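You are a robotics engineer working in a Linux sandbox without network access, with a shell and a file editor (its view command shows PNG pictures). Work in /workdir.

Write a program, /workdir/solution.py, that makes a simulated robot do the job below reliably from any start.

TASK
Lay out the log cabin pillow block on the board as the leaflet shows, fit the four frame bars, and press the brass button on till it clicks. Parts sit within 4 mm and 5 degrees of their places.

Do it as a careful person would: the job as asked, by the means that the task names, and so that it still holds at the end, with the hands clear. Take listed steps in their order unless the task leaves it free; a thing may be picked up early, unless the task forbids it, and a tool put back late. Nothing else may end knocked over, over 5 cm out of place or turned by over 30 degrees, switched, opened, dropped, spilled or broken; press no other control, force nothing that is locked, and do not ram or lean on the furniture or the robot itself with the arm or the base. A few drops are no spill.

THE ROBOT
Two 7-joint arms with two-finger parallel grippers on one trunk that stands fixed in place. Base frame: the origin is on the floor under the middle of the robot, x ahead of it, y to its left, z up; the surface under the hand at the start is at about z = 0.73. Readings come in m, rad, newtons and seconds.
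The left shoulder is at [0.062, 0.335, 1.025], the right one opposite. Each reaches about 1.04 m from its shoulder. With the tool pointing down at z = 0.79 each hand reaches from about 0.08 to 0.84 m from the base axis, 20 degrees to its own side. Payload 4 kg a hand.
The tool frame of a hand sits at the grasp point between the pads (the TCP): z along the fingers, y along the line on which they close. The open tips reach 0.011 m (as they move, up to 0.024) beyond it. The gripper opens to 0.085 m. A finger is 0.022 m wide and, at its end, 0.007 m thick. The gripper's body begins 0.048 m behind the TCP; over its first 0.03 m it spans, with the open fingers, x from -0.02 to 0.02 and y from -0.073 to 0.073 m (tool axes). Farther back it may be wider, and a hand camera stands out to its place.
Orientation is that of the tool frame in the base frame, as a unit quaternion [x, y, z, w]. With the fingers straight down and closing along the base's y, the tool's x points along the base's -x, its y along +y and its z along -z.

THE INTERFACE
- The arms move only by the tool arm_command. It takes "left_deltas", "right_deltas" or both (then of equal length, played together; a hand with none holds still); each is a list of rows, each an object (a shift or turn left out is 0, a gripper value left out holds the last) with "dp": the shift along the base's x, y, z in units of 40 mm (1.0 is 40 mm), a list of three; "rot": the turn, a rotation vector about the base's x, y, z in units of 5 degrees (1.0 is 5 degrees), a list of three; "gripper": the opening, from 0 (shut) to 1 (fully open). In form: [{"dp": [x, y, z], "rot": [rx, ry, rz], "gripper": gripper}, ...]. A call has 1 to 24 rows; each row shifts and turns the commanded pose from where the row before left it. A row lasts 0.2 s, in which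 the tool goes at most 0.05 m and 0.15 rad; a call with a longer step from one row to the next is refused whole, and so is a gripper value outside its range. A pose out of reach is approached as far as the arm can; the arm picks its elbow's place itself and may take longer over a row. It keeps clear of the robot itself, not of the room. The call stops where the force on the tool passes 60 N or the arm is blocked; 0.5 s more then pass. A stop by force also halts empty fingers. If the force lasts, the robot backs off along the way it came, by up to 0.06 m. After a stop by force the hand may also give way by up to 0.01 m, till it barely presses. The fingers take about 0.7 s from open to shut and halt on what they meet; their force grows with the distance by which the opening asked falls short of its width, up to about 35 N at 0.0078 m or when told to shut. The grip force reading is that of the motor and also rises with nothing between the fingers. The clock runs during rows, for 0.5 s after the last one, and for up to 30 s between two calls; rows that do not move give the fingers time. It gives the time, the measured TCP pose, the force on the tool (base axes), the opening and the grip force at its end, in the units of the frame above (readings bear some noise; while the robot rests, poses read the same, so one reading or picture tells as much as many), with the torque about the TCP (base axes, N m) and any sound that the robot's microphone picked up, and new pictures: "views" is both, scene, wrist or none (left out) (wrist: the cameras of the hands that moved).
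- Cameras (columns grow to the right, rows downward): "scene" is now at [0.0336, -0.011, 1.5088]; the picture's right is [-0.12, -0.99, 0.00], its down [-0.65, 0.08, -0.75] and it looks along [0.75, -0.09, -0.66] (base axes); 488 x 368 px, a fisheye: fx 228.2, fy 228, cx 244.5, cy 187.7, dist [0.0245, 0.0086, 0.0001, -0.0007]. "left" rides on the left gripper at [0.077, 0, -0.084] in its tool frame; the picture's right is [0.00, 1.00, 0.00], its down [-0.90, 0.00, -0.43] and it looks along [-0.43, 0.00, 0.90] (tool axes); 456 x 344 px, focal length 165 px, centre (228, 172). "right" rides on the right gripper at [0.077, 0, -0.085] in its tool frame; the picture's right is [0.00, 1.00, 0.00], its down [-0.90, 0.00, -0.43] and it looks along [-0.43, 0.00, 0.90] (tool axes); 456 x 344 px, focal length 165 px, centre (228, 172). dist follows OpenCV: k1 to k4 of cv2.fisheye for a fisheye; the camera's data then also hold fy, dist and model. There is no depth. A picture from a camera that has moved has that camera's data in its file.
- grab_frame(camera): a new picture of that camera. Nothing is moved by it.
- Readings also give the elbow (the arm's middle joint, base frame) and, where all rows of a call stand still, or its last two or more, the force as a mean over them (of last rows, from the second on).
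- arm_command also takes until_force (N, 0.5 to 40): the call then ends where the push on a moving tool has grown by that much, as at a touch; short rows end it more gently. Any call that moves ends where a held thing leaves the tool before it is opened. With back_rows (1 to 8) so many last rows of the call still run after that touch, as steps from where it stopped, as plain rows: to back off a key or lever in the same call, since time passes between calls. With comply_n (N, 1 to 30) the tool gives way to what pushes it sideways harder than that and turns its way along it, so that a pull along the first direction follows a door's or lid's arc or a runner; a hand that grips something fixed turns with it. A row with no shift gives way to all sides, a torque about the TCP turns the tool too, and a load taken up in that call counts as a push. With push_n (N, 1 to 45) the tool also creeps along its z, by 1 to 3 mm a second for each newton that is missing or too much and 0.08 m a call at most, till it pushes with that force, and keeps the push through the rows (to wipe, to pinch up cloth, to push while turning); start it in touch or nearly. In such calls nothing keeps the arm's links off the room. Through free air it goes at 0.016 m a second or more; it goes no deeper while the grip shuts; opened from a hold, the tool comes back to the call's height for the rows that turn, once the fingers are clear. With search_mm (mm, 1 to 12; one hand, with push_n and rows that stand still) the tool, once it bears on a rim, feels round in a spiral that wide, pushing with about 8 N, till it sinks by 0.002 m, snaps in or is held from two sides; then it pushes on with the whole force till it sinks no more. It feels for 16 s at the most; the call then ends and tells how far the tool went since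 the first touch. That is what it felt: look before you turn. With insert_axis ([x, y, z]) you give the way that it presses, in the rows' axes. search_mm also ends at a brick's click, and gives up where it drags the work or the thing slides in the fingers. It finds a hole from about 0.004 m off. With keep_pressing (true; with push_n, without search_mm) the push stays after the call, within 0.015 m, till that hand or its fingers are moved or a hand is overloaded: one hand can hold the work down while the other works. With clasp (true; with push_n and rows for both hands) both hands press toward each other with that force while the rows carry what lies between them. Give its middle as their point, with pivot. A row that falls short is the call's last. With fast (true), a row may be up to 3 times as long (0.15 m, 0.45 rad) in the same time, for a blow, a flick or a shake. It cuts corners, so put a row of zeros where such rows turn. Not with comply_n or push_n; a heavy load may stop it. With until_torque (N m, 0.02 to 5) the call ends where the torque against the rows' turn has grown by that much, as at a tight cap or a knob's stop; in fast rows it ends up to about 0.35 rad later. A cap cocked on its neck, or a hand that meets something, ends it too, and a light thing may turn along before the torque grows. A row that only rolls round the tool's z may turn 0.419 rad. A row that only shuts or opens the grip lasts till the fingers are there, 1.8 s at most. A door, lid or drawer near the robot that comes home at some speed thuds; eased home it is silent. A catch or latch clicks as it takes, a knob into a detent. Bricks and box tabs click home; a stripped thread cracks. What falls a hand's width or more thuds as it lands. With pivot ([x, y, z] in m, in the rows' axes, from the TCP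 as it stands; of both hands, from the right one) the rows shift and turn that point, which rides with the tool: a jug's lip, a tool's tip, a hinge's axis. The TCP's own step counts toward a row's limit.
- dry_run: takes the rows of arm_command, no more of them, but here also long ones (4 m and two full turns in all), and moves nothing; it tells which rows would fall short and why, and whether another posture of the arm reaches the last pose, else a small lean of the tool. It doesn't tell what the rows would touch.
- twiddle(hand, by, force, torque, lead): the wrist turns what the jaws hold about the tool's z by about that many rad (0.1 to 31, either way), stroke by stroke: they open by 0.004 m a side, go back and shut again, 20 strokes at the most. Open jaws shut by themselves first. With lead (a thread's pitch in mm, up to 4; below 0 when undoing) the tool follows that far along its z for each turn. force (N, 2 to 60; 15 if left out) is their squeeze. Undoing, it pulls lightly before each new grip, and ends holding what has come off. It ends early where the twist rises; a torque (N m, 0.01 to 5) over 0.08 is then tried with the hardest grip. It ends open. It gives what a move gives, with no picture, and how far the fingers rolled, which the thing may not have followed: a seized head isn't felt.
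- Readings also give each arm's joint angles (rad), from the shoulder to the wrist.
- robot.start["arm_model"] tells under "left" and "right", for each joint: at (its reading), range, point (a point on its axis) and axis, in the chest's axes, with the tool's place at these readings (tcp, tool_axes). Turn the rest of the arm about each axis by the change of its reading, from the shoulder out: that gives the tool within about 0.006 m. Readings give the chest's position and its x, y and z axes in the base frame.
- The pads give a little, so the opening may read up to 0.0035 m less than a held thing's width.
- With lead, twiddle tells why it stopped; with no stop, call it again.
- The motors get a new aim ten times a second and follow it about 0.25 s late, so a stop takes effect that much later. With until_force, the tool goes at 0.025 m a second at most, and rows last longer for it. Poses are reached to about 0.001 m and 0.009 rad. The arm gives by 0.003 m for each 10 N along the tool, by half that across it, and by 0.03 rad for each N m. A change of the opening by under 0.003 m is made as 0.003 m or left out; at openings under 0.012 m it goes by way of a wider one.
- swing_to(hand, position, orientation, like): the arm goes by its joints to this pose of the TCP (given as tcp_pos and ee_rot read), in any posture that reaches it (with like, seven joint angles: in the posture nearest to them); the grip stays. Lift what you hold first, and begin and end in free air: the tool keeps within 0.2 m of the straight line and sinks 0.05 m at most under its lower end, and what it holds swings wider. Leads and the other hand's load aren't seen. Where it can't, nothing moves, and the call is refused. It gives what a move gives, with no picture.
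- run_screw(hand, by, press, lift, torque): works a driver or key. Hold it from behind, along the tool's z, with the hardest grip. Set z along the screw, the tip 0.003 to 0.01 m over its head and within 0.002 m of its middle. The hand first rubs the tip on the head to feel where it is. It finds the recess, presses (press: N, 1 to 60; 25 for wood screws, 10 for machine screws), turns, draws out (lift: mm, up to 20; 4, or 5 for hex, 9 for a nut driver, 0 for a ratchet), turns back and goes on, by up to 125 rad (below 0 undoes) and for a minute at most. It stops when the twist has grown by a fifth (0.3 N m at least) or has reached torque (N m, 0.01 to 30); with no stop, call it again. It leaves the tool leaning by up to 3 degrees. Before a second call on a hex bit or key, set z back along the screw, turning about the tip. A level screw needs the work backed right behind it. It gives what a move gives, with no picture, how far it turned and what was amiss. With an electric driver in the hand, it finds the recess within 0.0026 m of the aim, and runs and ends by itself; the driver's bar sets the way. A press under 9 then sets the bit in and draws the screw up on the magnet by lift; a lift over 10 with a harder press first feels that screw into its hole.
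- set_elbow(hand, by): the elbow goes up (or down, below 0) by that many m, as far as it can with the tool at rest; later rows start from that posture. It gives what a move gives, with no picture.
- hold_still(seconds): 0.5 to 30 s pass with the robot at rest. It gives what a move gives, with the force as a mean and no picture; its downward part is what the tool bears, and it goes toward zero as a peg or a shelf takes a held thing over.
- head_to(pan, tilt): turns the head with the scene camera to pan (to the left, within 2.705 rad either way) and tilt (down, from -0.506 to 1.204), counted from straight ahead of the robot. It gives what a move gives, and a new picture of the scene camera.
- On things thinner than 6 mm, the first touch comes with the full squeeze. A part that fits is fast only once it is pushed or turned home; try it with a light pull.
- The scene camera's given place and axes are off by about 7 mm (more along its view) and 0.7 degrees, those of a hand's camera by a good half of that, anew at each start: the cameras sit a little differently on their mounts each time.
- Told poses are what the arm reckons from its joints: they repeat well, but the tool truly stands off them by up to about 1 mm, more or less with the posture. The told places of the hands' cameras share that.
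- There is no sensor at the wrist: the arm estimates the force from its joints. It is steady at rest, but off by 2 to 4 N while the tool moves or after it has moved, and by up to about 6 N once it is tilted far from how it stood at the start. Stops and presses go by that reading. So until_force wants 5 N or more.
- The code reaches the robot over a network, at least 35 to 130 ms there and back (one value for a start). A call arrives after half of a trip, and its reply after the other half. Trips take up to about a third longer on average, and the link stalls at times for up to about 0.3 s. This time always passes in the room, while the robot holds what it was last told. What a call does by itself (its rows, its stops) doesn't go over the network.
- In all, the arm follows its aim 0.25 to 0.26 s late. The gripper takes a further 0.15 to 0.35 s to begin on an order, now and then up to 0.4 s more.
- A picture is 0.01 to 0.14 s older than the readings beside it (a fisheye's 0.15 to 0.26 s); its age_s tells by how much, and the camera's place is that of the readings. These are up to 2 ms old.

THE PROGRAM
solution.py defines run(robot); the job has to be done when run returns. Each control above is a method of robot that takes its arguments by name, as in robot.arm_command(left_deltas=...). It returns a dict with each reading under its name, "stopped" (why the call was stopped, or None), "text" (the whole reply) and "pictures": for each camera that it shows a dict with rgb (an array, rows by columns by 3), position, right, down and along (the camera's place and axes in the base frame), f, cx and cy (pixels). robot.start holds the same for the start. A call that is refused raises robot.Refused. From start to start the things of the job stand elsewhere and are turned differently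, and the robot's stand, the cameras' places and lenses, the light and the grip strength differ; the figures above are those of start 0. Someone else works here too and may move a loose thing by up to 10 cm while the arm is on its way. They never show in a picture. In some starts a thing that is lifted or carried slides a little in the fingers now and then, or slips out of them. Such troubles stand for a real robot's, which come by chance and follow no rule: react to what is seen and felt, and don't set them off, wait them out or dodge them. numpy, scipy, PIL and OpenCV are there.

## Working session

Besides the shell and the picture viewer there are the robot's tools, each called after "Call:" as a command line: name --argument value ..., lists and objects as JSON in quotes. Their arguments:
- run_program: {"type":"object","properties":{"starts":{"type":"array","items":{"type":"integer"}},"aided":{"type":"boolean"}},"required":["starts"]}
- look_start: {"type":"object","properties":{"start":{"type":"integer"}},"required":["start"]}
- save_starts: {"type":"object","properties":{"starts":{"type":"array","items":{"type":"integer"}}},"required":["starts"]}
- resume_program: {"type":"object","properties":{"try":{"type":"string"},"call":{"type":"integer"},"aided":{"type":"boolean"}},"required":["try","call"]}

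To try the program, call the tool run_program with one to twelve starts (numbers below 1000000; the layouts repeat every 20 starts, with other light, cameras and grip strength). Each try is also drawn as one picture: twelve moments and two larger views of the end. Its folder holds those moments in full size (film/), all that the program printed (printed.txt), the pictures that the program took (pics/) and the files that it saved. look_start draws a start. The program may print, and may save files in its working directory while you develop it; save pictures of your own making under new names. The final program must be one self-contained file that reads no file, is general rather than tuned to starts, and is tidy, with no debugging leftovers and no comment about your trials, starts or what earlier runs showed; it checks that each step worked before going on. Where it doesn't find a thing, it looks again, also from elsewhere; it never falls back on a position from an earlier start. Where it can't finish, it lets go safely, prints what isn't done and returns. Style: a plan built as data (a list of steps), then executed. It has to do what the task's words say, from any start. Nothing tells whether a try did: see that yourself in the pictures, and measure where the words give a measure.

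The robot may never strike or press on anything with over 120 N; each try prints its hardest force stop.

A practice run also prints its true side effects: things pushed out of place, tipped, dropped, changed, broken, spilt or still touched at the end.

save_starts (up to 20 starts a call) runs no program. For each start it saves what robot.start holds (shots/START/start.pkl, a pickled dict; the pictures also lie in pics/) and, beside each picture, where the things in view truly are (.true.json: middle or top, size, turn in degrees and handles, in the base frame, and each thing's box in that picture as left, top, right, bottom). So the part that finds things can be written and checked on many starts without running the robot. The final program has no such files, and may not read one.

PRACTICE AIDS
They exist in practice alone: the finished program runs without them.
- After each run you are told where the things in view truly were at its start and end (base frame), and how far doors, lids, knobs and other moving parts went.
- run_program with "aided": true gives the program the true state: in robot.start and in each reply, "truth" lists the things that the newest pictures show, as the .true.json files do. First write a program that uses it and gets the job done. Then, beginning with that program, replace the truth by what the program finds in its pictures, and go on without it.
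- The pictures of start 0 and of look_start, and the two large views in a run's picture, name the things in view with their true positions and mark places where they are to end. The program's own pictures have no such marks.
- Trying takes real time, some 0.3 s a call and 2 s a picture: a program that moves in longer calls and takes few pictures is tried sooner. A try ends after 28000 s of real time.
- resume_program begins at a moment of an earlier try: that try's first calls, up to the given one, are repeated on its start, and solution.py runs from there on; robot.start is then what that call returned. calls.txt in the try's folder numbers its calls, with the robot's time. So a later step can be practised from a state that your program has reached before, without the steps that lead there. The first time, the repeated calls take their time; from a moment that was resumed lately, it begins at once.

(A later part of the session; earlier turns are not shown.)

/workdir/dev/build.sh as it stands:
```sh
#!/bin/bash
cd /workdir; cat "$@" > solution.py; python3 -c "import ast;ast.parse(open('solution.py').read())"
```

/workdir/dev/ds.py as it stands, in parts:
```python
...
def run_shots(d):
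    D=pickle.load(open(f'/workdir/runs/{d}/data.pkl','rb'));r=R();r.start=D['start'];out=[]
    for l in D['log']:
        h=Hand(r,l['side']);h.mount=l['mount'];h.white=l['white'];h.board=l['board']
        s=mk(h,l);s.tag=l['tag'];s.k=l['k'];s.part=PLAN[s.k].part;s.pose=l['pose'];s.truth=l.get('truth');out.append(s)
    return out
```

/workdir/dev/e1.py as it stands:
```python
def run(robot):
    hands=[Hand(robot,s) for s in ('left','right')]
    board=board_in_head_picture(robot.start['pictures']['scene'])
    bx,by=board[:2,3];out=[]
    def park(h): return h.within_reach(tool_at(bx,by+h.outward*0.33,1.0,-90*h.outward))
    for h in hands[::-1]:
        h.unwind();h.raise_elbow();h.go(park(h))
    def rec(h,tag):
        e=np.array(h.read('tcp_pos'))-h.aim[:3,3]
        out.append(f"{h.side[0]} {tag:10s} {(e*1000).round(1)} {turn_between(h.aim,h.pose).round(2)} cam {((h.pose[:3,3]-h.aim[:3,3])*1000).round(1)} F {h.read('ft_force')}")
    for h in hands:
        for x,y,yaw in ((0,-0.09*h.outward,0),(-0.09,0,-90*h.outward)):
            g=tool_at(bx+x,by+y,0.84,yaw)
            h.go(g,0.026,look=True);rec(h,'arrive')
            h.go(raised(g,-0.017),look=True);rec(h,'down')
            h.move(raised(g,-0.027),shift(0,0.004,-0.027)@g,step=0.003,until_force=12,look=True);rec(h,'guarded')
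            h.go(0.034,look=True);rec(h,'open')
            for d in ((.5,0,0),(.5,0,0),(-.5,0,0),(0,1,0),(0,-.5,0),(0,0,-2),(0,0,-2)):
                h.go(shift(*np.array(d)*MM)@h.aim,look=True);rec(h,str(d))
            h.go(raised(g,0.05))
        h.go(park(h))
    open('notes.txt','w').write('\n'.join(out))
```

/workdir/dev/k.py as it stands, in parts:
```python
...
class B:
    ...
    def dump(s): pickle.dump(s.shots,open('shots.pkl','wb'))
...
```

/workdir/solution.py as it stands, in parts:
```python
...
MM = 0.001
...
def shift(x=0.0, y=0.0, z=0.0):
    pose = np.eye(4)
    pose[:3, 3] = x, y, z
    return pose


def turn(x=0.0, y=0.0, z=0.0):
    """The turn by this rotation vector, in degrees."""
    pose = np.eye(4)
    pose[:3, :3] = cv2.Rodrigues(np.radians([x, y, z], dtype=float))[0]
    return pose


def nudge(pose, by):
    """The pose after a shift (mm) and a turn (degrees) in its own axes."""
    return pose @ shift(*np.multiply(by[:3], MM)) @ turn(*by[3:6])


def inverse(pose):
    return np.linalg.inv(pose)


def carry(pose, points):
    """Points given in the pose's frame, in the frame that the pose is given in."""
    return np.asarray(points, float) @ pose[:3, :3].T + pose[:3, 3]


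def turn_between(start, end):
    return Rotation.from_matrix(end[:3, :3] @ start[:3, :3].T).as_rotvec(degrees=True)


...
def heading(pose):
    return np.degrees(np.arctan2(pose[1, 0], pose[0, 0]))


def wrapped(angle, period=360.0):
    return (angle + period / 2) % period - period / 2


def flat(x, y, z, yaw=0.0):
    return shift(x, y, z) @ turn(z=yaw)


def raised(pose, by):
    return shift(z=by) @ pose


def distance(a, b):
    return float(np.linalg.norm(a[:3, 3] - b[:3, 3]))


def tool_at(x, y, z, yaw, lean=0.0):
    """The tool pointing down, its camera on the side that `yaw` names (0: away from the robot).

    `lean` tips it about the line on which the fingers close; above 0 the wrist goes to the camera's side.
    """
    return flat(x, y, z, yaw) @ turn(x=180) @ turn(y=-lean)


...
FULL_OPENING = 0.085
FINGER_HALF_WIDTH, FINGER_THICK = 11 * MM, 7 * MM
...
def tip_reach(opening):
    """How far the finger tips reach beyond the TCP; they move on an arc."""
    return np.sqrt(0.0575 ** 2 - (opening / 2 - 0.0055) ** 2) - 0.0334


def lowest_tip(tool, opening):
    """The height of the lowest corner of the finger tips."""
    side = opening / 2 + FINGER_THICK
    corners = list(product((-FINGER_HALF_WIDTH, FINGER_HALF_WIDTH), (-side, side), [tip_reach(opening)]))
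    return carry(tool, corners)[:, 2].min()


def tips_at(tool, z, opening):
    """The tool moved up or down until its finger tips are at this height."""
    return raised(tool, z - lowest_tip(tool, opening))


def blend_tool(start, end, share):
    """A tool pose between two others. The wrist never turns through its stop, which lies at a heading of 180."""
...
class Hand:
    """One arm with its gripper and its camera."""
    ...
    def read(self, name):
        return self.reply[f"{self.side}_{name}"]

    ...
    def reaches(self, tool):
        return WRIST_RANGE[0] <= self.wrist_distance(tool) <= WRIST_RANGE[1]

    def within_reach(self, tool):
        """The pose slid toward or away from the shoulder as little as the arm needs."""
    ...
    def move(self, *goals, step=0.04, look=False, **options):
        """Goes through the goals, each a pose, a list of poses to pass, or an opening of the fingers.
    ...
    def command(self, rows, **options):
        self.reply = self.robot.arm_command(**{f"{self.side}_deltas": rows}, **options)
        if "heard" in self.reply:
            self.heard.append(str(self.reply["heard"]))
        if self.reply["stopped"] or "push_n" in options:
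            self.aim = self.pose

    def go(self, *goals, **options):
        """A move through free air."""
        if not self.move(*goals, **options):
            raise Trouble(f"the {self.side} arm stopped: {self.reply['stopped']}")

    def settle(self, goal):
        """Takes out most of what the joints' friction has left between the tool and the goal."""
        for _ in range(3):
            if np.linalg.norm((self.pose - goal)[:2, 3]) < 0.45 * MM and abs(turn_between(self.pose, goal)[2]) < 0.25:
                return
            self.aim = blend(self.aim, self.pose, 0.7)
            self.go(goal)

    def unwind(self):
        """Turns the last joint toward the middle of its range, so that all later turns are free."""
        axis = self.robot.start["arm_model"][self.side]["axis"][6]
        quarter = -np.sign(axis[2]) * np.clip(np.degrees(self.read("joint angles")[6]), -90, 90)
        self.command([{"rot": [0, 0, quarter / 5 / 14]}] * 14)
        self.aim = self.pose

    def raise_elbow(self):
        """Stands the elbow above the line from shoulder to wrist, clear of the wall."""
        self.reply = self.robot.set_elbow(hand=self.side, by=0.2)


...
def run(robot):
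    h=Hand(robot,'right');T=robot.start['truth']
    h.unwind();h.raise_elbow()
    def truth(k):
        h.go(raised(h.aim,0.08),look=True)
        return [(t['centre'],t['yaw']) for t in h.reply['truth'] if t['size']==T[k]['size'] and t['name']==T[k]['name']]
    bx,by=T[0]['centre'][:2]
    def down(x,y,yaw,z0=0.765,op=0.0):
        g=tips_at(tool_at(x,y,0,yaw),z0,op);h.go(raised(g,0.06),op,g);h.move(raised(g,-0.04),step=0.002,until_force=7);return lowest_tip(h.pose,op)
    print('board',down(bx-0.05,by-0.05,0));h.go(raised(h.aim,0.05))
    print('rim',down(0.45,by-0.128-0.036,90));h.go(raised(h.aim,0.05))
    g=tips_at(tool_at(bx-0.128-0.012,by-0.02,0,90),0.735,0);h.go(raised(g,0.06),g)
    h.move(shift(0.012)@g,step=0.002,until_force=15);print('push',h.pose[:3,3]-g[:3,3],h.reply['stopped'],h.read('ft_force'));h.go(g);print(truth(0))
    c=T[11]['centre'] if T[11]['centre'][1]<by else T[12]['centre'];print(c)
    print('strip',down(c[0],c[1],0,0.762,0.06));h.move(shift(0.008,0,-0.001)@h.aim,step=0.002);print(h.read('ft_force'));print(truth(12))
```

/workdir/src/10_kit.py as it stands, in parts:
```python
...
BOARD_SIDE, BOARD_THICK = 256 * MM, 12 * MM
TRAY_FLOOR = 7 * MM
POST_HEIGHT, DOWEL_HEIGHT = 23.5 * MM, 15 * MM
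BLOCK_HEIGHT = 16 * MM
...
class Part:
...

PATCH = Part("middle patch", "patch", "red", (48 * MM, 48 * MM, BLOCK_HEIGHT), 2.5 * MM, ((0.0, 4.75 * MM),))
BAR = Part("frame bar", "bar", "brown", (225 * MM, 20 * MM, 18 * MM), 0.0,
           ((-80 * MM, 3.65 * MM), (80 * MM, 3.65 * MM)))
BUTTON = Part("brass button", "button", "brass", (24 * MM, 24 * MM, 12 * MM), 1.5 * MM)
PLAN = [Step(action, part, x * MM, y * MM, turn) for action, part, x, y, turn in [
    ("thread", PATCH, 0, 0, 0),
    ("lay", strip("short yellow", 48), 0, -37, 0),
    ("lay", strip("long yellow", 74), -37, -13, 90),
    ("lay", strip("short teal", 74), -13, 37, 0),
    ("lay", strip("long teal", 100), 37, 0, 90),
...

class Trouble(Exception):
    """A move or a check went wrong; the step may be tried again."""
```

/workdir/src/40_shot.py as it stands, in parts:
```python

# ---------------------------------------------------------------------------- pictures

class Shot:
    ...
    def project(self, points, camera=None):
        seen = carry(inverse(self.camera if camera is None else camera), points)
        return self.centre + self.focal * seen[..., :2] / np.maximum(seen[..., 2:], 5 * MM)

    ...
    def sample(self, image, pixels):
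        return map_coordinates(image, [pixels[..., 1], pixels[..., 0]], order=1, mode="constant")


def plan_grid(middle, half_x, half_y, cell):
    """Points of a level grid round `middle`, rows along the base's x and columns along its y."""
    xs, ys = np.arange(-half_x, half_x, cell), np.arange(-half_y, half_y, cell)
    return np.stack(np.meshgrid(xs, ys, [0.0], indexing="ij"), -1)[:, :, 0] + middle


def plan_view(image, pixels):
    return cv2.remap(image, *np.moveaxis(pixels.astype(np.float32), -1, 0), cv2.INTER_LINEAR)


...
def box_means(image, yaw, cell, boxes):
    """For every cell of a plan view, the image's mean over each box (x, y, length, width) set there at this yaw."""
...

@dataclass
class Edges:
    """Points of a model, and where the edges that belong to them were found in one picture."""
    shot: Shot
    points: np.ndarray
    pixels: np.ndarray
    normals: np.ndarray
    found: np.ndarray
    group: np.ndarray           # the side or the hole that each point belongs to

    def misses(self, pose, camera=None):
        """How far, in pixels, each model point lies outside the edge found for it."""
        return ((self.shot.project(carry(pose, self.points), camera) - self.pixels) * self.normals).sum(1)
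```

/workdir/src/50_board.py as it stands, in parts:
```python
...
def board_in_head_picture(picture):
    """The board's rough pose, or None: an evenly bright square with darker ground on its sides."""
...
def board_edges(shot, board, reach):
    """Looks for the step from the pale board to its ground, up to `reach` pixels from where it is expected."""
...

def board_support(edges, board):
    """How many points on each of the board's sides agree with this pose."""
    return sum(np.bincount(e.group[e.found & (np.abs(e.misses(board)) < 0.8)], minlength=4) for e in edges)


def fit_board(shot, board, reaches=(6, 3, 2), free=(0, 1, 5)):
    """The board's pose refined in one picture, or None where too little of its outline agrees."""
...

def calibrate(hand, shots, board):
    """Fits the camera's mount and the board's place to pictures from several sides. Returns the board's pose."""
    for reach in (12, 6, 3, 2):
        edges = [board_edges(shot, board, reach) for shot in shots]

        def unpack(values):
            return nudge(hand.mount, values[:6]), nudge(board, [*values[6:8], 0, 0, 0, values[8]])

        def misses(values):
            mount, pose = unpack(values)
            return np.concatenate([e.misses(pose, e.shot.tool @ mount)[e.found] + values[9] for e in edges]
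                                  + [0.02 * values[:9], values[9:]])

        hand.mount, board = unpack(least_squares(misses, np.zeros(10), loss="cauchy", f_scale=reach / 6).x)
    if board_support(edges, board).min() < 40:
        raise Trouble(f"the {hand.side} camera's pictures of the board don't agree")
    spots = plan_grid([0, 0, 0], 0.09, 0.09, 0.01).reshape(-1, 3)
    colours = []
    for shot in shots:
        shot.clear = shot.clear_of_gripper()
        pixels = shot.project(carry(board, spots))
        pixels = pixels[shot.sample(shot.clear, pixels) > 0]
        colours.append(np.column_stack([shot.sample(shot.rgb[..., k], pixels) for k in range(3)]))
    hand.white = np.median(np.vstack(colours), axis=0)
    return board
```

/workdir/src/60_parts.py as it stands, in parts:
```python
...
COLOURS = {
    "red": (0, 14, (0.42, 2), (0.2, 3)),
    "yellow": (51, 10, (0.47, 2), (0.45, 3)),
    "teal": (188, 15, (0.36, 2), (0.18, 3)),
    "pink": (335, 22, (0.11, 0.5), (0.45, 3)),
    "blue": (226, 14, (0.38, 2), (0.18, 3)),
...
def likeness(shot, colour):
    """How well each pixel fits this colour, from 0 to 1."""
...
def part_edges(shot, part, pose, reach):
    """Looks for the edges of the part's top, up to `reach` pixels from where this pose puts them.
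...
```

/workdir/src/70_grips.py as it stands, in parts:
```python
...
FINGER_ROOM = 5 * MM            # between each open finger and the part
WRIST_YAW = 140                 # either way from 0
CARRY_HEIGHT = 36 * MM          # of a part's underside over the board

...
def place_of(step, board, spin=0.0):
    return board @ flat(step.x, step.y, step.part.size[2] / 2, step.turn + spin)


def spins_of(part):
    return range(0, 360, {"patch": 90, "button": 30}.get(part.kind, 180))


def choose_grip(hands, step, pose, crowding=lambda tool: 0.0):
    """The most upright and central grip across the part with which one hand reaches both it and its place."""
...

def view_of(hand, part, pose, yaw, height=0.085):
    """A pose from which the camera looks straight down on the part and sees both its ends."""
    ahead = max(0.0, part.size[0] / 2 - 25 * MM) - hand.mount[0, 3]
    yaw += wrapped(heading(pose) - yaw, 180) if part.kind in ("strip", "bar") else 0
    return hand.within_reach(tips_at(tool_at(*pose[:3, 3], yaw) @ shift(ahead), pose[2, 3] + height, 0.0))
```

```bash
cd /workdir; python3 - <<'E'
import re
p='/workdir/src/40_shot.py';s=open(p).read()
a=s.index('@dataclass\nclass Edges')
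s=s[:a]+'''@dataclass
class Edges:
    """Points of a model, and where the edges that belong to them were found in one picture."""
    shot: Shot
    points: np.ndarray
    pixels: np.ndarray
    normals: np.ndarray
    weights: np.ndarray         # 0 where no edge was found
    group: np.ndarray           # the side or the hole that each point belongs to

    def misses(self, pose, camera=None):
        """How far, in pixels, each model point lies outside the edge found for it."""
        return ((self.shot.project(carry(pose, self.points), camera) - self.pixels) * self.normals).sum(1)

    def agree(self, pose):
        return (self.weights > 0) & (np.abs(self.misses(pose)) < 1.2)


def refine(edges_at, pose, spread, reaches):
    """Moves a model onto the edges that edges_at(pose, reach) finds, in ever narrower searches.

    `spread` tells how far it may well be off along and about its own axes. Returns the pose and the last edges.
    """
    values, spread = np.zeros(7), np.array([*spread, 0.3])      # the last value: pixels by which edges seem drawn in

    def misses(values):
        return np.concatenate([e.misses(nudge(pose, values)) - values[6] for e in edges])

    for reach in reaches:
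        edges = edges_at(nudge(pose, values), reach)
        slopes = np.column_stack([misses(values + 0.01 * unit) - misses(values) for unit in np.eye(7)]) / 0.01
        for _ in range(6):
            miss = misses(values)
            weights = np.concatenate([e.weights for e in edges]) / (1 + (3 * miss / reach) ** 2)
            values = values - np.linalg.solve(slopes.T * weights @ slopes + np.diag(0.25 / spread ** 2),
                                              slopes.T * weights @ miss + 0.25 * values / spread ** 2)
    return nudge(pose, values), edges
'''
open(p,'w').write(s)

p='/workdir/src/50_board.py';s=open(p).read()
a=s.index('def board_support');b=s.index('def calibrate')
s=s[:a]+'''def fit_board(shot, board, laid=(), reaches=(6, 3, 1.5), lift=0.01):
    """The board's pose refined in one picture, or None where too little agrees.

    `laid` lists the parts on it, each with its pose in the board's frame; they serve as landmarks.
    """
    framed = [round(np.arctan2(place[1, 3], place[0, 3]) / (np.pi / 2)) % 4 for part, place in laid if part is BAR]

    def edges_at(pose, reach):
        edges = [board_edges(shot, pose, reach)]
        edges[0].weights = edges[0].weights & ~np.isin(edges[0].group, framed)
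        for part, place in laid:
            edges.append(part_edges(shot, part, pose @ place, reach))
            edges[-1].points = carry(place, edges[-1].points)
            edges[-1].weights *= 0.5 if part is BAR else 0.1
        return edges

    board, edges = refine(edges_at, board, (30, 30, lift, 0.01, 0.01, 20), reaches)
    agree = np.concatenate([e.agree(board) for e in edges])
    normals = np.concatenate([e.normals for e in edges])[agree]
    shot.stats = (agree.mean().round(2), np.linalg.eigvalsh(normals.T @ normals)[0].round())
    return board if agree.mean() > 0.4 and np.linalg.eigvalsh(normals.T @ normals)[0] > 12 else None


'''+s[b:]
s=s.replace("[e.found] + values[9]","[e.weights] + values[9]")
s=s.replace("if board_support(edges, board).min() < 40:","if sum(np.bincount(e.group[e.agree(board)], minlength=4) for e in edges).min() < 40:")
open(p,'w').write(s)

p='/workdir/src/60_parts.py';s=open(p).read()
a=s.index('LYING = ')
s=s[:a]+'''# How far a part may well be from where it is expected, along and about its own axes (mm, degrees).
LYING = (30, 30, 0.05, 0.02, 0.02, 30)
LOOSE = (30, 30, 20, 1, 8, 30)
IN_HAND = (10, 0.3, 2, 0.05, 3, 0.3)


def fit_part(shots, part, pose, spread=LYING, reaches=(7, 4, 2, 1.5)):
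    """The part's pose refined in these pictures, or None where they don't bear it out."""
    pose, edges = refine(lambda pose, reach: [part_edges(shot, part, pose, reach) for shot in shots], pose, spread, reaches)
    seen = sum(np.bincount(e.group, minlength=6) for e in edges)[:4]
    agreed = sum(np.bincount(e.group[e.agree(pose)], minlength=6) for e in edges)[:4]
    shares = agreed[seen >= 4] / seen[seen >= 4]
    fill = max(filling(shot, part, pose) for shot in shots)
    shots[-1].stats = (shares.round(1), round(fill, 2)); shots[-1].fitted = pose
    return pose if len(shares) >= 2 and shares.mean() > 0.6 and fill > 0.55 else None


def likeness_from_above(shot, colour, grid):
    """The likeness to this colour at the points of a 2 mm grid, and which of them are in sight."""
    pixels = shot.project(grid)
    like = plan_view(likeness(shot, colour), pixels)
    if colour == "white":       # its small orange flowers tell the cloth from the bare board
        red, _, blue = cv2.split(plan_view(shot.rgb / shot.hand.white, pixels))
        spots = cv2.morphologyEx((red - blue) / np.maximum(red, 0.3), cv2.MORPH_TOPHAT, np.ones((5, 5)))
        spots -= np.maximum(*(cv2.morphologyEx(spots, cv2.MORPH_OPEN, np.ones(line)) for line in ((1, 7), (7, 1))))
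        like = cv2.morphologyEx(like, cv2.MORPH_CLOSE, np.ones((5, 5))) * np.clip(cv2.blur(spots, (7, 7)) / 0.008 - 0.75, 0, 1)
    return like, plan_view(shot.clear.astype(np.float32), pixels)


def filling(shot, part, pose):
    """The share of the part's top that shows the part's colour; 0 where it is mostly out of sight."""
    top = plan_grid([0, 0, part.size[2] / 2], *(0.8 * np.array(part.size[:2]) / 2), 2 * MM)
    like, clear = likeness_from_above(shot, part.colour, carry(pose, top))
    return float((like * clear).sum() / clear.sum()) if clear.mean() > 0.3 else 0.0


def covers(part, pose, points, margin=0.0):
    """Which of these points lie over or under the part."""
    return (np.abs(carry(inverse(pose), points)[..., :2]) < np.array(part.size[:2]) / 2 + margin).all(-1)


def sightings(shot, part, middle, half, ruled_out):
    """Likely places of the part, lying flat with its middle as high as `middle`: (score, pose), best first."""
    cell, margin = 2 * MM, 9 * MM
    grid = plan_grid(middle, half, half, cell)
    like, clear = likeness_from_above(shot, part.colour, grid)
    clear = clear * ~ruled_out(grid)
    like = like * clear + 0.3 * (1 - clear)
    length, width = part.size[:2]
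    end = min(14 * MM, length / 3)
    boxes = [(x * (length - end - 6 * MM) / 2, 0, end if x else 0.8 * length, 0.7 * width) for x in (-1, 0, 1)] \\
        + [(x * (length / 2 + margin), 0, 6 * MM, width) for x in (-1, 1)] \\
        + [(0, y * (width / 2 + margin), length, 6 * MM) for y in (-1, 1)]
    yaws = np.arange(0, spins_of(part)[1], max(3, int(0.4 / length)))
    scores = []
    for yaw in yaws:
        means = box_means(like, yaw, cell, boxes)
        scores.append((means[1] + means[:3].min(0)) / 2 - 0.5 * means[3:5].max(0) - 0.5 * means[5:].mean(0))
    best, yaw = np.max(scores, 0), yaws[np.argmax(scores, 0)]
    found = []
    while len(found) < 4 and best.max() > 0.35:
        at = np.unravel_index(best.argmax(), best.shape)
        found.append((float(best[at]), flat(*grid[at], yaw[at])))
        best[covers(part, found[-1][1], grid, 12 * MM)] = 0
    return found
'''
open(p,'w').write(s)

p='/workdir/src/70_grips.py';s=open(p).read()
s=s.replace("CARRY_HEIGHT = 36 * MM","CARRY_HEIGHT = 31 * MM")
a=s.index('def view_of')
s=s[:a]+'''def crowding_in(shot, part, pose):
    """A rating of tool poses by how much of the room for the open fingers other parts take up in this picture."""
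    colours = [colour for colour in COLOURS if colour != "white" or not covers(BOARD, shot.hand.board, pose[:3, 3], 0.02)]
    taken = np.max([likeness(shot, colour) for colour in colours], axis=0)
    finger = plan_grid([0, part.size[1] / 2 + FINGER_ROOM + FINGER_THICK / 2, 0], 15 * MM, 4 * MM, 2 * MM).reshape(-1, 3)

    def crowding(tool):
        tips = carry(inverse(pose), carry(tool, [0, 0, tip_reach(part.size[1])]))
        room = np.vstack([finger, finger * [1, -1, 1]]) + [0, 0, part.size[2] / 2]
        return 300 * shot.sample(taken, shot.project(carry(pose @ flat(*tips[:2], 0, heading(inverse(pose) @ tool)), room))).mean()

    return crowding


def view_of(hand, part, pose, yaw):
    """A pose from which the camera looks down on the part and sees both its ends; the shiny button, from aside."""
    ahead = 60 * MM if part is BUTTON else max(0.0, part.size[0] / 2 - 25 * MM)
    if part.kind in ("strip", "bar"):
        yaw = min((wrapped(heading(pose) + spin) for spin in (0, 180)), key=lambda way: abs(way - yaw) + 500 * (abs(way) > WRIST_YAW))
    return hand.within_reach(tips_at(tool_at(*pose[:3, 3], yaw) @ shift(ahead - hand.mount[0, 3]), pose[2, 3] + 0.085, 0.0))
'''
open(p,'w').write(s)
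p='/workdir/src/10_kit.py';s=open(p).read()
s=s.replace('PATCH = Part(','BOARD = Part("board", "board", "white", (BOARD_SIDE, BOARD_SIDE, BOARD_THICK))\nPATCH = Part(')
open(p,'w').write(s)
E
cat > src/80_job.py <<'E'

# ---------------------------------------------------------------------------- the job

ATTEMPTS = 7
SNUG = 1.3 * MM                 # a strip farther than this from its place is pushed home


def offset_from(place, part, pose):
    """The part's pose in the frame of its place, turned as little as its symmetry allows."""
    offset = inverse(place) @ pose
    return offset @ turn(z=wrapped(heading(offset), spins_of(part)[1]) - heading(offset))


def outward_frame(step, board):
    """The step's place, with y pointing away from the middle of the board."""
    yaw = 90 * round(np.degrees(np.arctan2(step.y, step.x)) / 90) - 90
    return place_of(step, board, yaw - step.turn)


class Job:
    def __init__(self, robot):
        self.robot = robot
        self.hands = [Hand(robot, "left"), Hand(robot, "right")]
        self.hand = self.hands[0]       # the hand at work; the other one is parked
        self.grip = None                # set while it holds a part
        self.surveys = {}               # each hand's picture of its tray
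        self.laid = {}                  # for each finished step, its part's pose in the board's frame

    # ------------------------------------------------------------------------ getting ready

    def prepare(self):
        board = board_in_head_picture(self.robot.start["pictures"]["scene"])
        for hand in self.hands[::-1]:
            hand.board = board
            hand.unwind()
            hand.raise_elbow()
            hand.go(self.parking_place(hand))
        for self.hand in self.hands:
            self.measure_board()
            self.park()

    def measure_board(self):
        """Calibrates the hand's camera on the board, and feels how high the board lies."""
        hand, shots, out = self.hand, [], self.hand.outward
        for x, y, z, yaw in ((0, 0, 0.21, -90), (-0.06, 0.05, 0.14, -90), (0, 0.07, 0.16, 0), (-0.03, -0.06, 0.12, 0),
                             (-0.06, 0, 0.14, 90)):
            hand.go(hand.within_reach(tool_at(*hand.board[:3, 3] + [x, out * y, z], out * yaw) @ shift(-0.03)), look=True)
            shots.append(hand.shot)
            if len(shots) == 1:
                board = fit_board(hand.shot, hand.board, (), (24, 12, 6, 3, 2), 30)
                hand.board = flat(*board[:2, 3], hand.board[2, 3], heading(board))
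        hand.board = calibrate(hand, shots, hand.board)
        spot = carry(hand.board, [-0.04, out * 0.04, 0])
        above = tips_at(tool_at(*spot, 0), spot[2] + 8 * MM, 0.0)
        hand.go(0.0, raised(above, 0.05), above)
        if hand.move(raised(above, -16 * MM), step=2 * MM, until_force=8):
            raise Trouble("the board can't be felt")
        hand.board[2, 3] = lowest_tip(hand.pose, 0.0)
        hand.go(raised(above, 0.05))
        hand.board = calibrate(hand, shots, hand.board)

    # ------------------------------------------------------------------------ getting about

    def parking_place(self, hand):
        return hand.within_reach(tool_at(*hand.board[:3, 3] + [0, hand.outward * 0.33, 0.26], -90 * hand.outward))

    def park(self):
        """Moves the hand out of the other's way, to where it overlooks its tray."""
        self.travel(self.parking_place(self.hand), FULL_OPENING, look=True)
        self.surveys[self.hand] = self.hand.shot

    def use(self, hand):
        if hand is not self.hand and distance(self.hand.aim, self.parking_place(self.hand)) > 0.05:
            self.park()
        self.hand = hand

    def travel(self, goal, *then, **options):
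        """Goes to the goal. A long way runs in front of the leaflet, which stands behind the board."""
        hand = self.hand
        far = distance(hand.aim, goal) > 0.1 or abs(heading(hand.aim) - heading(goal)) > 20
        line = hand.board[0, 3] + 0.04 if far else np.inf
        height = max(hand.aim[2, 3], goal[2, 3])
        corners = [shift(min(0.0, line - pose[0, 3]), 0, height - pose[2, 3]) @ pose for pose in (hand.aim, goal)]
        way = [hand.within_reach(blend_tool(*corners, share)) for share in np.linspace(0, 1, 9)]
        hand.go(way + [goal], *then, **options)

    def rise(self):
        """Lifts the fingers straight up, clear of all parts."""
        hand = self.hand
        hand.go(raised(hand.aim, max(0.0, hand.board[2, 3] + 0.05 - lowest_tip(hand.aim, hand.opening))), step=0.02)

    # ------------------------------------------------------------------------ keeping track of things

    def follow_board(self):
        """Takes the loose board's pose from the latest picture. Returns whether that shows it."""
        hand = self.hand
        board = fit_board(hand.shot, hand.board, [(step.part, place) for step, place in self.laid.items()])
        self.note("board", np.eye(4) if board is None else inverse(hand.board) @ board)
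        if board is not None:
            hand.board = flat(*board[:2, 3], hand.board[2, 3], heading(board))
        return board is not None

    def ruled_out(self, part):
        """A test for points where this part is not to be sought: on the leaflet, or on a laid part of like colour."""
        board = self.hand.board
        alike = (part.colour, "yellow") if part is BUTTON else (part.colour,)

        def test(points):
            x, y = np.moveaxis(points[..., :2] - board[:2, 3], -1, 0)
            out = (x > 0.17) & (y > -0.19) & (y < 0.26)
            for step, place in self.laid.items():
                if step.part.colour in alike:
                    out |= covers(step.part, board @ place, points, 3 * MM)
            return out

        return test

    def seek(self, shot, step, middle, half):
        """Places in the picture where the step's part may lie, the likeliest and nearest to its place first."""
        found = []
        for level in (-2 * MM, 17 * MM):
            height = shot.hand.board[2, 3] + level + step.part.size[2] / 2 - 3 * MM
            found += sightings(shot, step.part, [*middle[:2], height], half, self.ruled_out(step.part))
            if found and found[0][0] > 0.8:
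                break
        return found

    def guesses(self, step, last_seen):
        """Yields places where the part may lie, looking farther afield for as long as more are asked for."""
        def best_of(shots, least):
            found = [seen for shot in shots for seen in self.seek(shot, step, shot.tool[:3, 3], 0.3) if seen[0] > least]
            place = place_of(step, self.hand.board)
            return [pose for score, pose in sorted(found, key=lambda seen: 0.5 * distance(seen[1], place) - seen[0])][:2]

        if last_seen is not None:
            yield last_seen
        yield from best_of(self.surveys.values(), 0.45 if step.part is BUTTON else 0.7)
        for hand in sorted(self.hands, key=lambda hand: hand is not self.hand):
            for x, y, z, yaw in ((0, 0.33, 0.26, -90), (0, 0.1, 0.22, -90), (-0.1, 0.3, 0.22, 0), (0.08, 0.38, 0.26, 0)):
                self.use(hand)
                out = hand.outward
                self.travel(hand.within_reach(tool_at(*hand.board[:3, 3] + [x, out * y, z], out * yaw)), FULL_OPENING, look=True)
                yield from best_of([hand.shot], 0.4)

    def inspect(self, step, guess, yaw):
        """Looks closely at a place. Returns the pose of the step's part there or nearby, or None."""
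        hand, part = self.hand, step.part
        for _ in range(3):
            self.travel(view_of(hand, part, guess, yaw), part.size[1] + 2 * FINGER_ROOM, look=True)
            ruled_out = self.ruled_out(part)
            pose = None if ruled_out(guess[:3, 3]) else fit_part([hand.shot], part, guess, LOOSE)
            self.note("view", pose)
            if pose is not None:
                return pose
            found = sorted(self.seek(hand.shot, step, guess[:3, 3], 0.2), key=lambda seen: distance(seen[1], guess) - seen[0])
            if not found:
                return None
            moved, guess = distance(found[0][1], guess), found[0][1]
            self.note("moved", guess)
        return None

    def at_rest(self, shots, part, pose):
        """The measured pose, laid flat on the table, a tray or the board if that is where the part lies."""
        board = self.hand.board
        levels = [0.0] if covers(BOARD, board, pose[:3, 3]) else [-BOARD_THICK, TRAY_FLOOR - BOARD_THICK]
        heights = board[2, 3] + np.array(levels) + part.size[2] / 2
        height = heights[np.abs(heights - pose[2, 3]).argmin()]
        if abs(height - pose[2, 3]) > 4 * MM or abs(pose[2, 0]) * part.size[0] > 9 * MM:
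            return pose
        lying = fit_part(shots, part, flat(*pose[:2, 3], height, heading(pose)), LYING, (4, 2, 1.5))
        return pose if lying is None else lying

    def locate(self, step, last_seen):
        """Finds the step's part and measures it, with the hand that is to take it."""
        for guess in self.guesses(step, last_seen):
            try:
                grip = choose_grip(self.hands, step, guess)
            except Trouble:
                continue
            self.use(grip.hand)
            pose = self.inspect(step, guess, heading(grip.tool))
            if pose is not None:
                return pose
        raise Trouble(f"the {step.part.name} is nowhere to be seen")

    # ------------------------------------------------------------------------ picking up and carrying

    def pick(self, step, pose):
        hand, part = self.hand, step.part
        shots = [hand.shot]
        crowding = crowding_in(hand.shot, part, pose)
        grip = choose_grip([hand], step, self.at_rest(shots, part, pose), crowding)
        self.travel(raised(grip.tool, 0.04), look=True)
        shots.append(hand.shot)
        if fit_part(shots[1:], part, pose, LOOSE) is None:
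            self.note("gone", None)
            raise Trouble(f"the {part.name} has been moved")
        pose = fit_part(shots, part, pose, LOOSE)
        self.note("loose", pose)
        if pose is None:
            raise Trouble(f"the {part.name} has been moved")
        pose = self.at_rest(shots, part, pose)
        self.note("hover", pose)
        self.grip = grip = choose_grip([hand], step, pose, lambda tool: crowding(tool) + abs(heading(tool) - heading(hand.aim)))
        self.travel(raised(grip.tool, 18 * MM))
        hand.move(grip.tool, step=4 * MM, until_force=9)
        if hand.pose[2, 3] > grip.tool[2, 3] + 3.5 * MM:
            self.note("blocked", inverse(grip.tool) @ hand.pose)
            raise Trouble(f"the fingers met something beside the {part.name}")
        hand.go(0.0)
        self.note("shut", inverse(grip.tool) @ hand.pose)
        if not self.holds(part):
            raise Trouble(f"the fingers missed the {part.name}")
        slide = carry(inverse(hand.pose @ grip.held), pose[:3, 3])
        grip.held = grip.held @ shift(slide[0], 0, slide[2])
        lift = max(hand.board[2, 3] + CARRY_HEIGHT - (pose[2, 3] - part.size[2] / 2), 12 * MM)
        upright = flat(*pose[:3, 3], heading(grip.tool @ grip.held)) @ inverse(grip.held)
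        hand.go([raised(grip.tool, lift / 2), hand.within_reach(raised(upright, lift))], step=0.02)

    def holds(self, part):
        return abs(self.hand.opening - part.size[1]) < 3.5 * MM and self.hand.read("grip_force") > 10

    def tool_for(self, step, height, aside=(0, 0)):
        """The tool's pose that has the held part this high over its place, and this far aside in the board's frame."""
        return place_of(step, self.hand.board @ shift(*aside, height), self.grip.spin) @ inverse(self.grip.held)

    def bring(self, step, aside=(0, 0)):
        """Carries the part over its place, and looks there how it and the board lie."""
        hand, grip, part = self.hand, self.grip, step.part
        self.travel(self.tool_for(step, CARRY_HEIGHT, aside), look=True)
        if not self.holds(part):
            raise Trouble(f"the {part.name} has slipped out")
        self.follow_board()
        expected = hand.shot.tool @ grip.held
        pose = fit_part([hand.shot], part, expected, IN_HAND)
        self.note("held", None if pose is None else inverse(expected) @ pose)
        if pose is not None and (part.holes or distance(pose, expected) > 3 * MM):
            grip.held = inverse(hand.shot.tool) @ pose

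    def release(self):
        self.hand.go(min(self.hand.opening + 8 * MM, FULL_OPENING))
        self.grip = None
        self.rise()

    def let_go(self):
        """Frees the hand after trouble. A part still held is set down where it came from."""
        hand = self.hand
        if self.grip is not None and hand.opening > 10 * MM and hand.read("grip_force") > 10:
            self.rise()
            self.travel(raised(self.grip.tool, 0.04))
            hand.move(self.grip.tool, step=4 * MM, until_force=8)
            self.release()
        self.grip = None
        self.rise()

    # ------------------------------------------------------------------------ putting parts in place

    def lowest_clear(self, step):
        """How high over its place the held part is when the finger tips just clear the block."""
        tips = lowest_tip(self.tool_for(step, 0.0), step.part.size[1])
        return max(0.5 * MM, self.hand.board[2, 3] + BLOCK_HEIGHT + 1.5 * MM - tips)

    def lower_onto_pins(self, step, start, end):
        """Lines the held part up just over its pins, and lowers it gently. Returns how high it has come to be."""
        hand = self.hand
        hand.go(self.tool_for(step, start))
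        hand.settle(self.tool_for(step, start))
        hand.move(raised(hand.aim, end - start), step=2 * MM, until_force=9)
        self.note("low", inverse(self.tool_for(step, end) @ self.grip.held) @ hand.pose @ self.grip.held)
        return hand.pose[2, 3] - self.tool_for(step, 0.0)[2, 3]

    def thread(self, step):
        self.bring(step)
        if self.lower_onto_pins(step, POST_HEIGHT + 2.5 * MM, 0.5 * MM) > 12 * MM:
            raise Trouble("the patch doesn't go onto the post")
        self.release()

    def lay(self, step):
        """Lowers the strip a little outside its place, moves it in against the block and lets it sink there."""
        hand = self.hand
        aside = 4 * MM * outward_frame(step, np.eye(4))[:2, 1]
        self.bring(step, aside)
        height = self.lowest_clear(step)
        hand.go(self.tool_for(step, BLOCK_HEIGHT + 4 * MM, aside))
        hand.move(self.tool_for(step, height, aside), self.tool_for(step, height), step=3 * MM, until_force=10)
        self.note("low", inverse(self.tool_for(step, height) @ self.grip.held) @ hand.pose @ self.grip.held)
        if not self.holds(step.part) or hand.pose[2, 3] > self.tool_for(step, height + 3 * MM)[2, 3]:
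            raise Trouble(f"the {step.part.name} doesn't go down beside the block")
        self.release()

    def fit(self, step):
        """Lowers the bar clear of its neighbours to just over the dowels, then onto them."""
        aside = 2 * MM * np.sign([step.x, step.y])
        self.bring(step, aside)
        over = DOWEL_HEIGHT + 2 * MM
        self.hand.go(self.tool_for(step, over + 5 * MM, aside), self.tool_for(step, over, aside))
        if self.lower_onto_pins(step, over, self.lowest_clear(step)) > DOWEL_HEIGHT - 2 * MM:
            raise Trouble("the bar doesn't go onto its dowels")
        self.release()

    def press(self, step):
        self.bring(step)
        if self.lower_onto_pins(step, POST_HEIGHT + 2.5 * MM, BLOCK_HEIGHT + MM) > POST_HEIGHT - 2.5 * MM:
            raise Trouble("the button doesn't go onto the post")
        self.release()

    # ------------------------------------------------------------------------ checking and correcting

    def fingertips_at(self, point, yaw, toward=(0, 0, 0)):
        """A pose in reach for the shut fingers, with their tips at this point, or just behind it to push `toward`."""
        hand = self.hand
        yaw = min((wrapped(yaw + spin) for spin in (0, 180)), key=lambda way: abs(way - heading(hand.aim)) + 500 * (abs(way) > WRIST_YAW))
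        tips = list(product((-FINGER_HALF_WIDTH, FINGER_HALF_WIDTH), (-FINGER_THICK, FINGER_THICK),
                            (tip_reach(0.0) - 10 * MM, tip_reach(0.0))))
        for lean in (0, -8, 8, -16, 16, -24, 24):
            tool = tips_at(tool_at(*point, yaw, lean) @ shift(z=-tip_reach(0.0)), point[2], 0.0)
            tool = shift(*np.multiply(toward, -((carry(tool, tips) - point) @ toward).max())) @ tool
            if hand.reaches(tool) and hand.reaches(raised(tool, 0.04)):
                return tool
        raise Trouble("the fingers can't reach there")

    def push(self, frame, point, toward, length):
        """Pushes with the shut fingers at a point of a strip's side, given in the frame of its place."""
        toward = frame[:3, :3] @ toward
        touch = self.fingertips_at(carry(frame, [*point, -4 * MM]), heading(frame), toward)
        start = shift(*-4 * MM * toward) @ touch
        self.travel(raised(start, 0.04), 0.0)
        self.hand.go(raised(start, 18 * MM))
        if self.hand.move(start, step=4 * MM, until_force=8):
            self.hand.move(shift(*length * toward) @ touch, step=2 * MM, until_force=10)
            self.hand.go(shift(*-2 * MM * toward) @ self.hand.aim)
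        self.rise()

    def push_home(self, step, offset):
        """One push that brings a strip nearer to its place: at its end, or at its outer side."""
        frame, (length, width, _) = outward_frame(step, self.hand.board), step.part.size
        along, out, skew = offset[0, 3], offset[1, 3], offset[1, 0]
        if abs(along) > SNUG:
            end = np.sign(along)
            dowels = carry(inverse(frame), carry(self.hand.board, DOWELS))[:, :2]
            spots = [np.array([end * length / 2 + along, out + end * skew * length / 2 + side * MM]) for side in (0, -6, 6, -11, 11)]
            spots = [spot for spot in spots if (np.abs(dowels - spot - [end * 11 * MM, 0]) > [20 * MM, 11.5 * MM]).any(1).all()]
            self.push(frame, spots[0], [-end, 0, 0], abs(along))
        else:
            at = np.sign(skew) * min(length / 4, 45 * MM) if abs(skew) * length > SNUG else 0.0
            self.push(frame, (at, width / 2 + out + at * skew), [0, -1, 0], out + at * skew + 0.3 * MM)

    def press_down(self, point, yaw, forces):
        """Presses on a part's top with the shut fingers, harder and harder until it clicks. Returns the tips' height."""
        hand = self.hand
        tool = self.fingertips_at(point, yaw)
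        self.travel(raised(tool, 0.03), 0.0)
        hand.go(raised(tool, 10 * MM))
        hand.move(raised(tool, -6 * MM), step=2 * MM, until_force=6)
        for force in forces:
            if self.clicked():
                break
            hand.command([{}] * 10, push_n=force)
        height = lowest_tip(hand.pose, 0.0)
        self.note("press", shift(z=height - hand.board[2, 3]))
        self.rise()
        return height

    def clicked(self):
        return any(word in sound for sound in self.hand.heard for word in ("snap", "click"))

    def seat(self, step, pose):
        """Checks a part that lies at its place, and helps it home. Returns its pose, and whether it is home now."""
        hand, part = self.hand, step.part
        for _ in range(5):
            self.follow_board()
            pose = self.at_rest([hand.shot], part, pose)
            frame = outward_frame(step, hand.board) if part.kind == "strip" else place_of(step, hand.board)
            offset = offset_from(frame, part, pose)
            self.note("seat", offset)
            (along, out, up), skew = offset[:3, 3], abs(offset[1, 0]) * part.size[0] / 2
            up += abs(offset[2, 0]) * part.size[0] / 2
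            if part.kind == "strip":
                if up > 3 * MM or abs(along) > 20 * MM or abs(out) + skew > 14 * MM:
                    break
                if abs(along) < SNUG and out + skew < SNUG:
                    return pose, True
                self.push_home(step, offset)
            elif np.hypot(along, out) > 3 * MM or part is not BUTTON and abs(heading(offset)) > 3:
                break
            elif part is BUTTON:
                self.press_down(carry(frame, [0, 0, BLOCK_HEIGHT + part.size[2] / 2]), heading(hand.aim), (12, 20, 28, 36, 45))
                return pose, self.clicked()
            elif up < 3 * MM:
                return pose, True
            else:
                for x, _ in part.holes:
                    self.press_down(carry(pose, [x or 16 * MM, 0, part.size[2] / 2]), heading(pose), (15,))
            pose = self.inspect(step, pose, heading(hand.aim))
            if pose is None:
                break
        return pose, False

    def note(self, *what):
        pass

    def do(self, step):
        """Carries out one step of the plan, again and again until its part is seen to be home."""
        self.step = step
        last_seen = None
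        for hand in self.hands:
            hand.heard.clear()
        for _ in range(ATTEMPTS):
            try:
                pose = last_seen = self.locate(step, last_seen)
                home = False
                if distance(pose, place_of(step, self.hand.board)) < 0.03:
                    pose, home = self.seat(step, pose)
                if not home and pose is not None:
                    self.pick(step, pose)
                    getattr(self, step.action)(step)
                    last_seen = raised(place_of(step, self.hand.board), BLOCK_HEIGHT * (step.part is BUTTON))
                    pose = self.inspect(step, last_seen, heading(self.hand.aim))
                    if pose is not None:
                        pose, home = self.seat(step, pose)
                if home:
                    self.laid[step] = inverse(self.hand.board) @ pose
                    self.park()
                    return
                last_seen = pose
            except (Trouble, self.robot.Refused) as trouble:
                print(f"{step.part.name}: {trouble}")
                self.note("TROUBLE " + str(trouble), None)
                if self.grip is not None and not self.holds(step.part):
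                    last_seen = self.hand.pose @ self.grip.held
                    last_seen = flat(*last_seen[:2, 3], self.hand.board[2, 3] + 6 * MM, heading(last_seen))
                self.let_go()
        raise Trouble(f"the {step.part.name} won't go into its place")


def run(robot):
    job = Job(robot)
    job.prepare()
    for step in PLAN:
        job.do(step)
E
python3 - <<'E'
p='/workdir/src/10_kit.py';s=open(p).read()
s=s.replace(''']]


class Trouble''',''']]
DOWELS = [(step.x + x * (step.turn == 0), step.y + x * (step.turn == 90), 0.0)
          for step in PLAN if step.part is BAR for x, _ in BAR.holes]


class Trouble''')
open(p,'w').write(s)
E
cat > dev/log.py <<'E'


import pickle, traceback, time
LOG, LINES, SEEN = [], [], {}
def _note(self, tag, pose):
    hand = self.hand
    k = PLAN.index(self.step) if hasattr(self, 'step') else -1
    if pose is None: txt = 'None'
    elif abs(pose[0, 3]) < 0.15: txt = f"{(pose[:3, 3] * 1000).round(1).tolist()} {turn_between(np.eye(4), pose).round(1).tolist()}"
    else: txt = f"{(pose[:3, 3] * 1000).round(1).tolist()} yaw {heading(pose):.1f} pitch {np.degrees(np.arcsin(pose[2, 0])):.1f}"
    fresh = hand.shot is not None and hand.side in hand.reply.get('pictures', {})
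    extra = getattr(hand.shot, 'stats', '') if fresh else (hand.reply.get('stopped'), hand.read('ft_force'), hand.opening, hand.heard)
    LINES.append(f"{k:2d} {hand.side[0]} t{hand.reply.get('clock', 0):.0f} c{CALLS[0]} {tag:6s} {txt} {extra}".replace('np.float64', '').replace('array', '') + (f" #{SEEN.get(id(hand.shot), len(LOG))}" if fresh else ''))
    if fresh and id(hand.shot) not in SEEN:
        SEEN[id(hand.shot)] = len(LOG); KEEP.append(hand.shot)
        LOG.append(dict(k=k, tag=tag, side=hand.side, pic=hand.reply['pictures'][hand.side], tcp=hand.read('tcp_pos'), opening=hand.opening, board=hand.board,
                        mount=hand.mount, white=hand.white, truth=hand.reply.get('truth'), laid={PLAN.index(s): p for s, p in self.laid.items()},
                        held=self.grip.held if self.grip else None))
    if fresh: LOG[SEEN[id(hand.shot)]]['pose'] = getattr(hand.shot, 'fitted', None)
KEEP, CALLS = [], [0]
Job.note = _note
_run = run
class Counted:
    def __init__(self, robot): self.r = robot; self.start = robot.start; self.Refused = robot.Refused
    def __getattr__(self, name):
        def call(**k):
            CALLS[0] += 1
            r = getattr(self.r, name)(**k)
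            if r.get('heard') or (r.get('stopped') and 'until_force' not in k): LINES.append(f"   c{CALLS[0]} HEARD {r.get('heard')} STOP {r.get('stopped')}")
            return r
        return call
def run(robot):
    try:
        _run(Counted(robot))
    except BaseException:
        print(traceback.format_exc()[-900:])
    open('notes.txt', 'w').write('\n'.join(LINES))
    pickle.dump(dict(log=LOG, start=robot.start), open('data.pkl', 'wb'))
E
dev/build.sh src/[0-9]*.py dev/log.py; python3 -m pyflakes solution.py 2>/dev/null | head; df -h /workdir | tail -1; du -sh runs
```

```text
/dev/vda        252G  1.9G   80G   3% /
355M	runs
```

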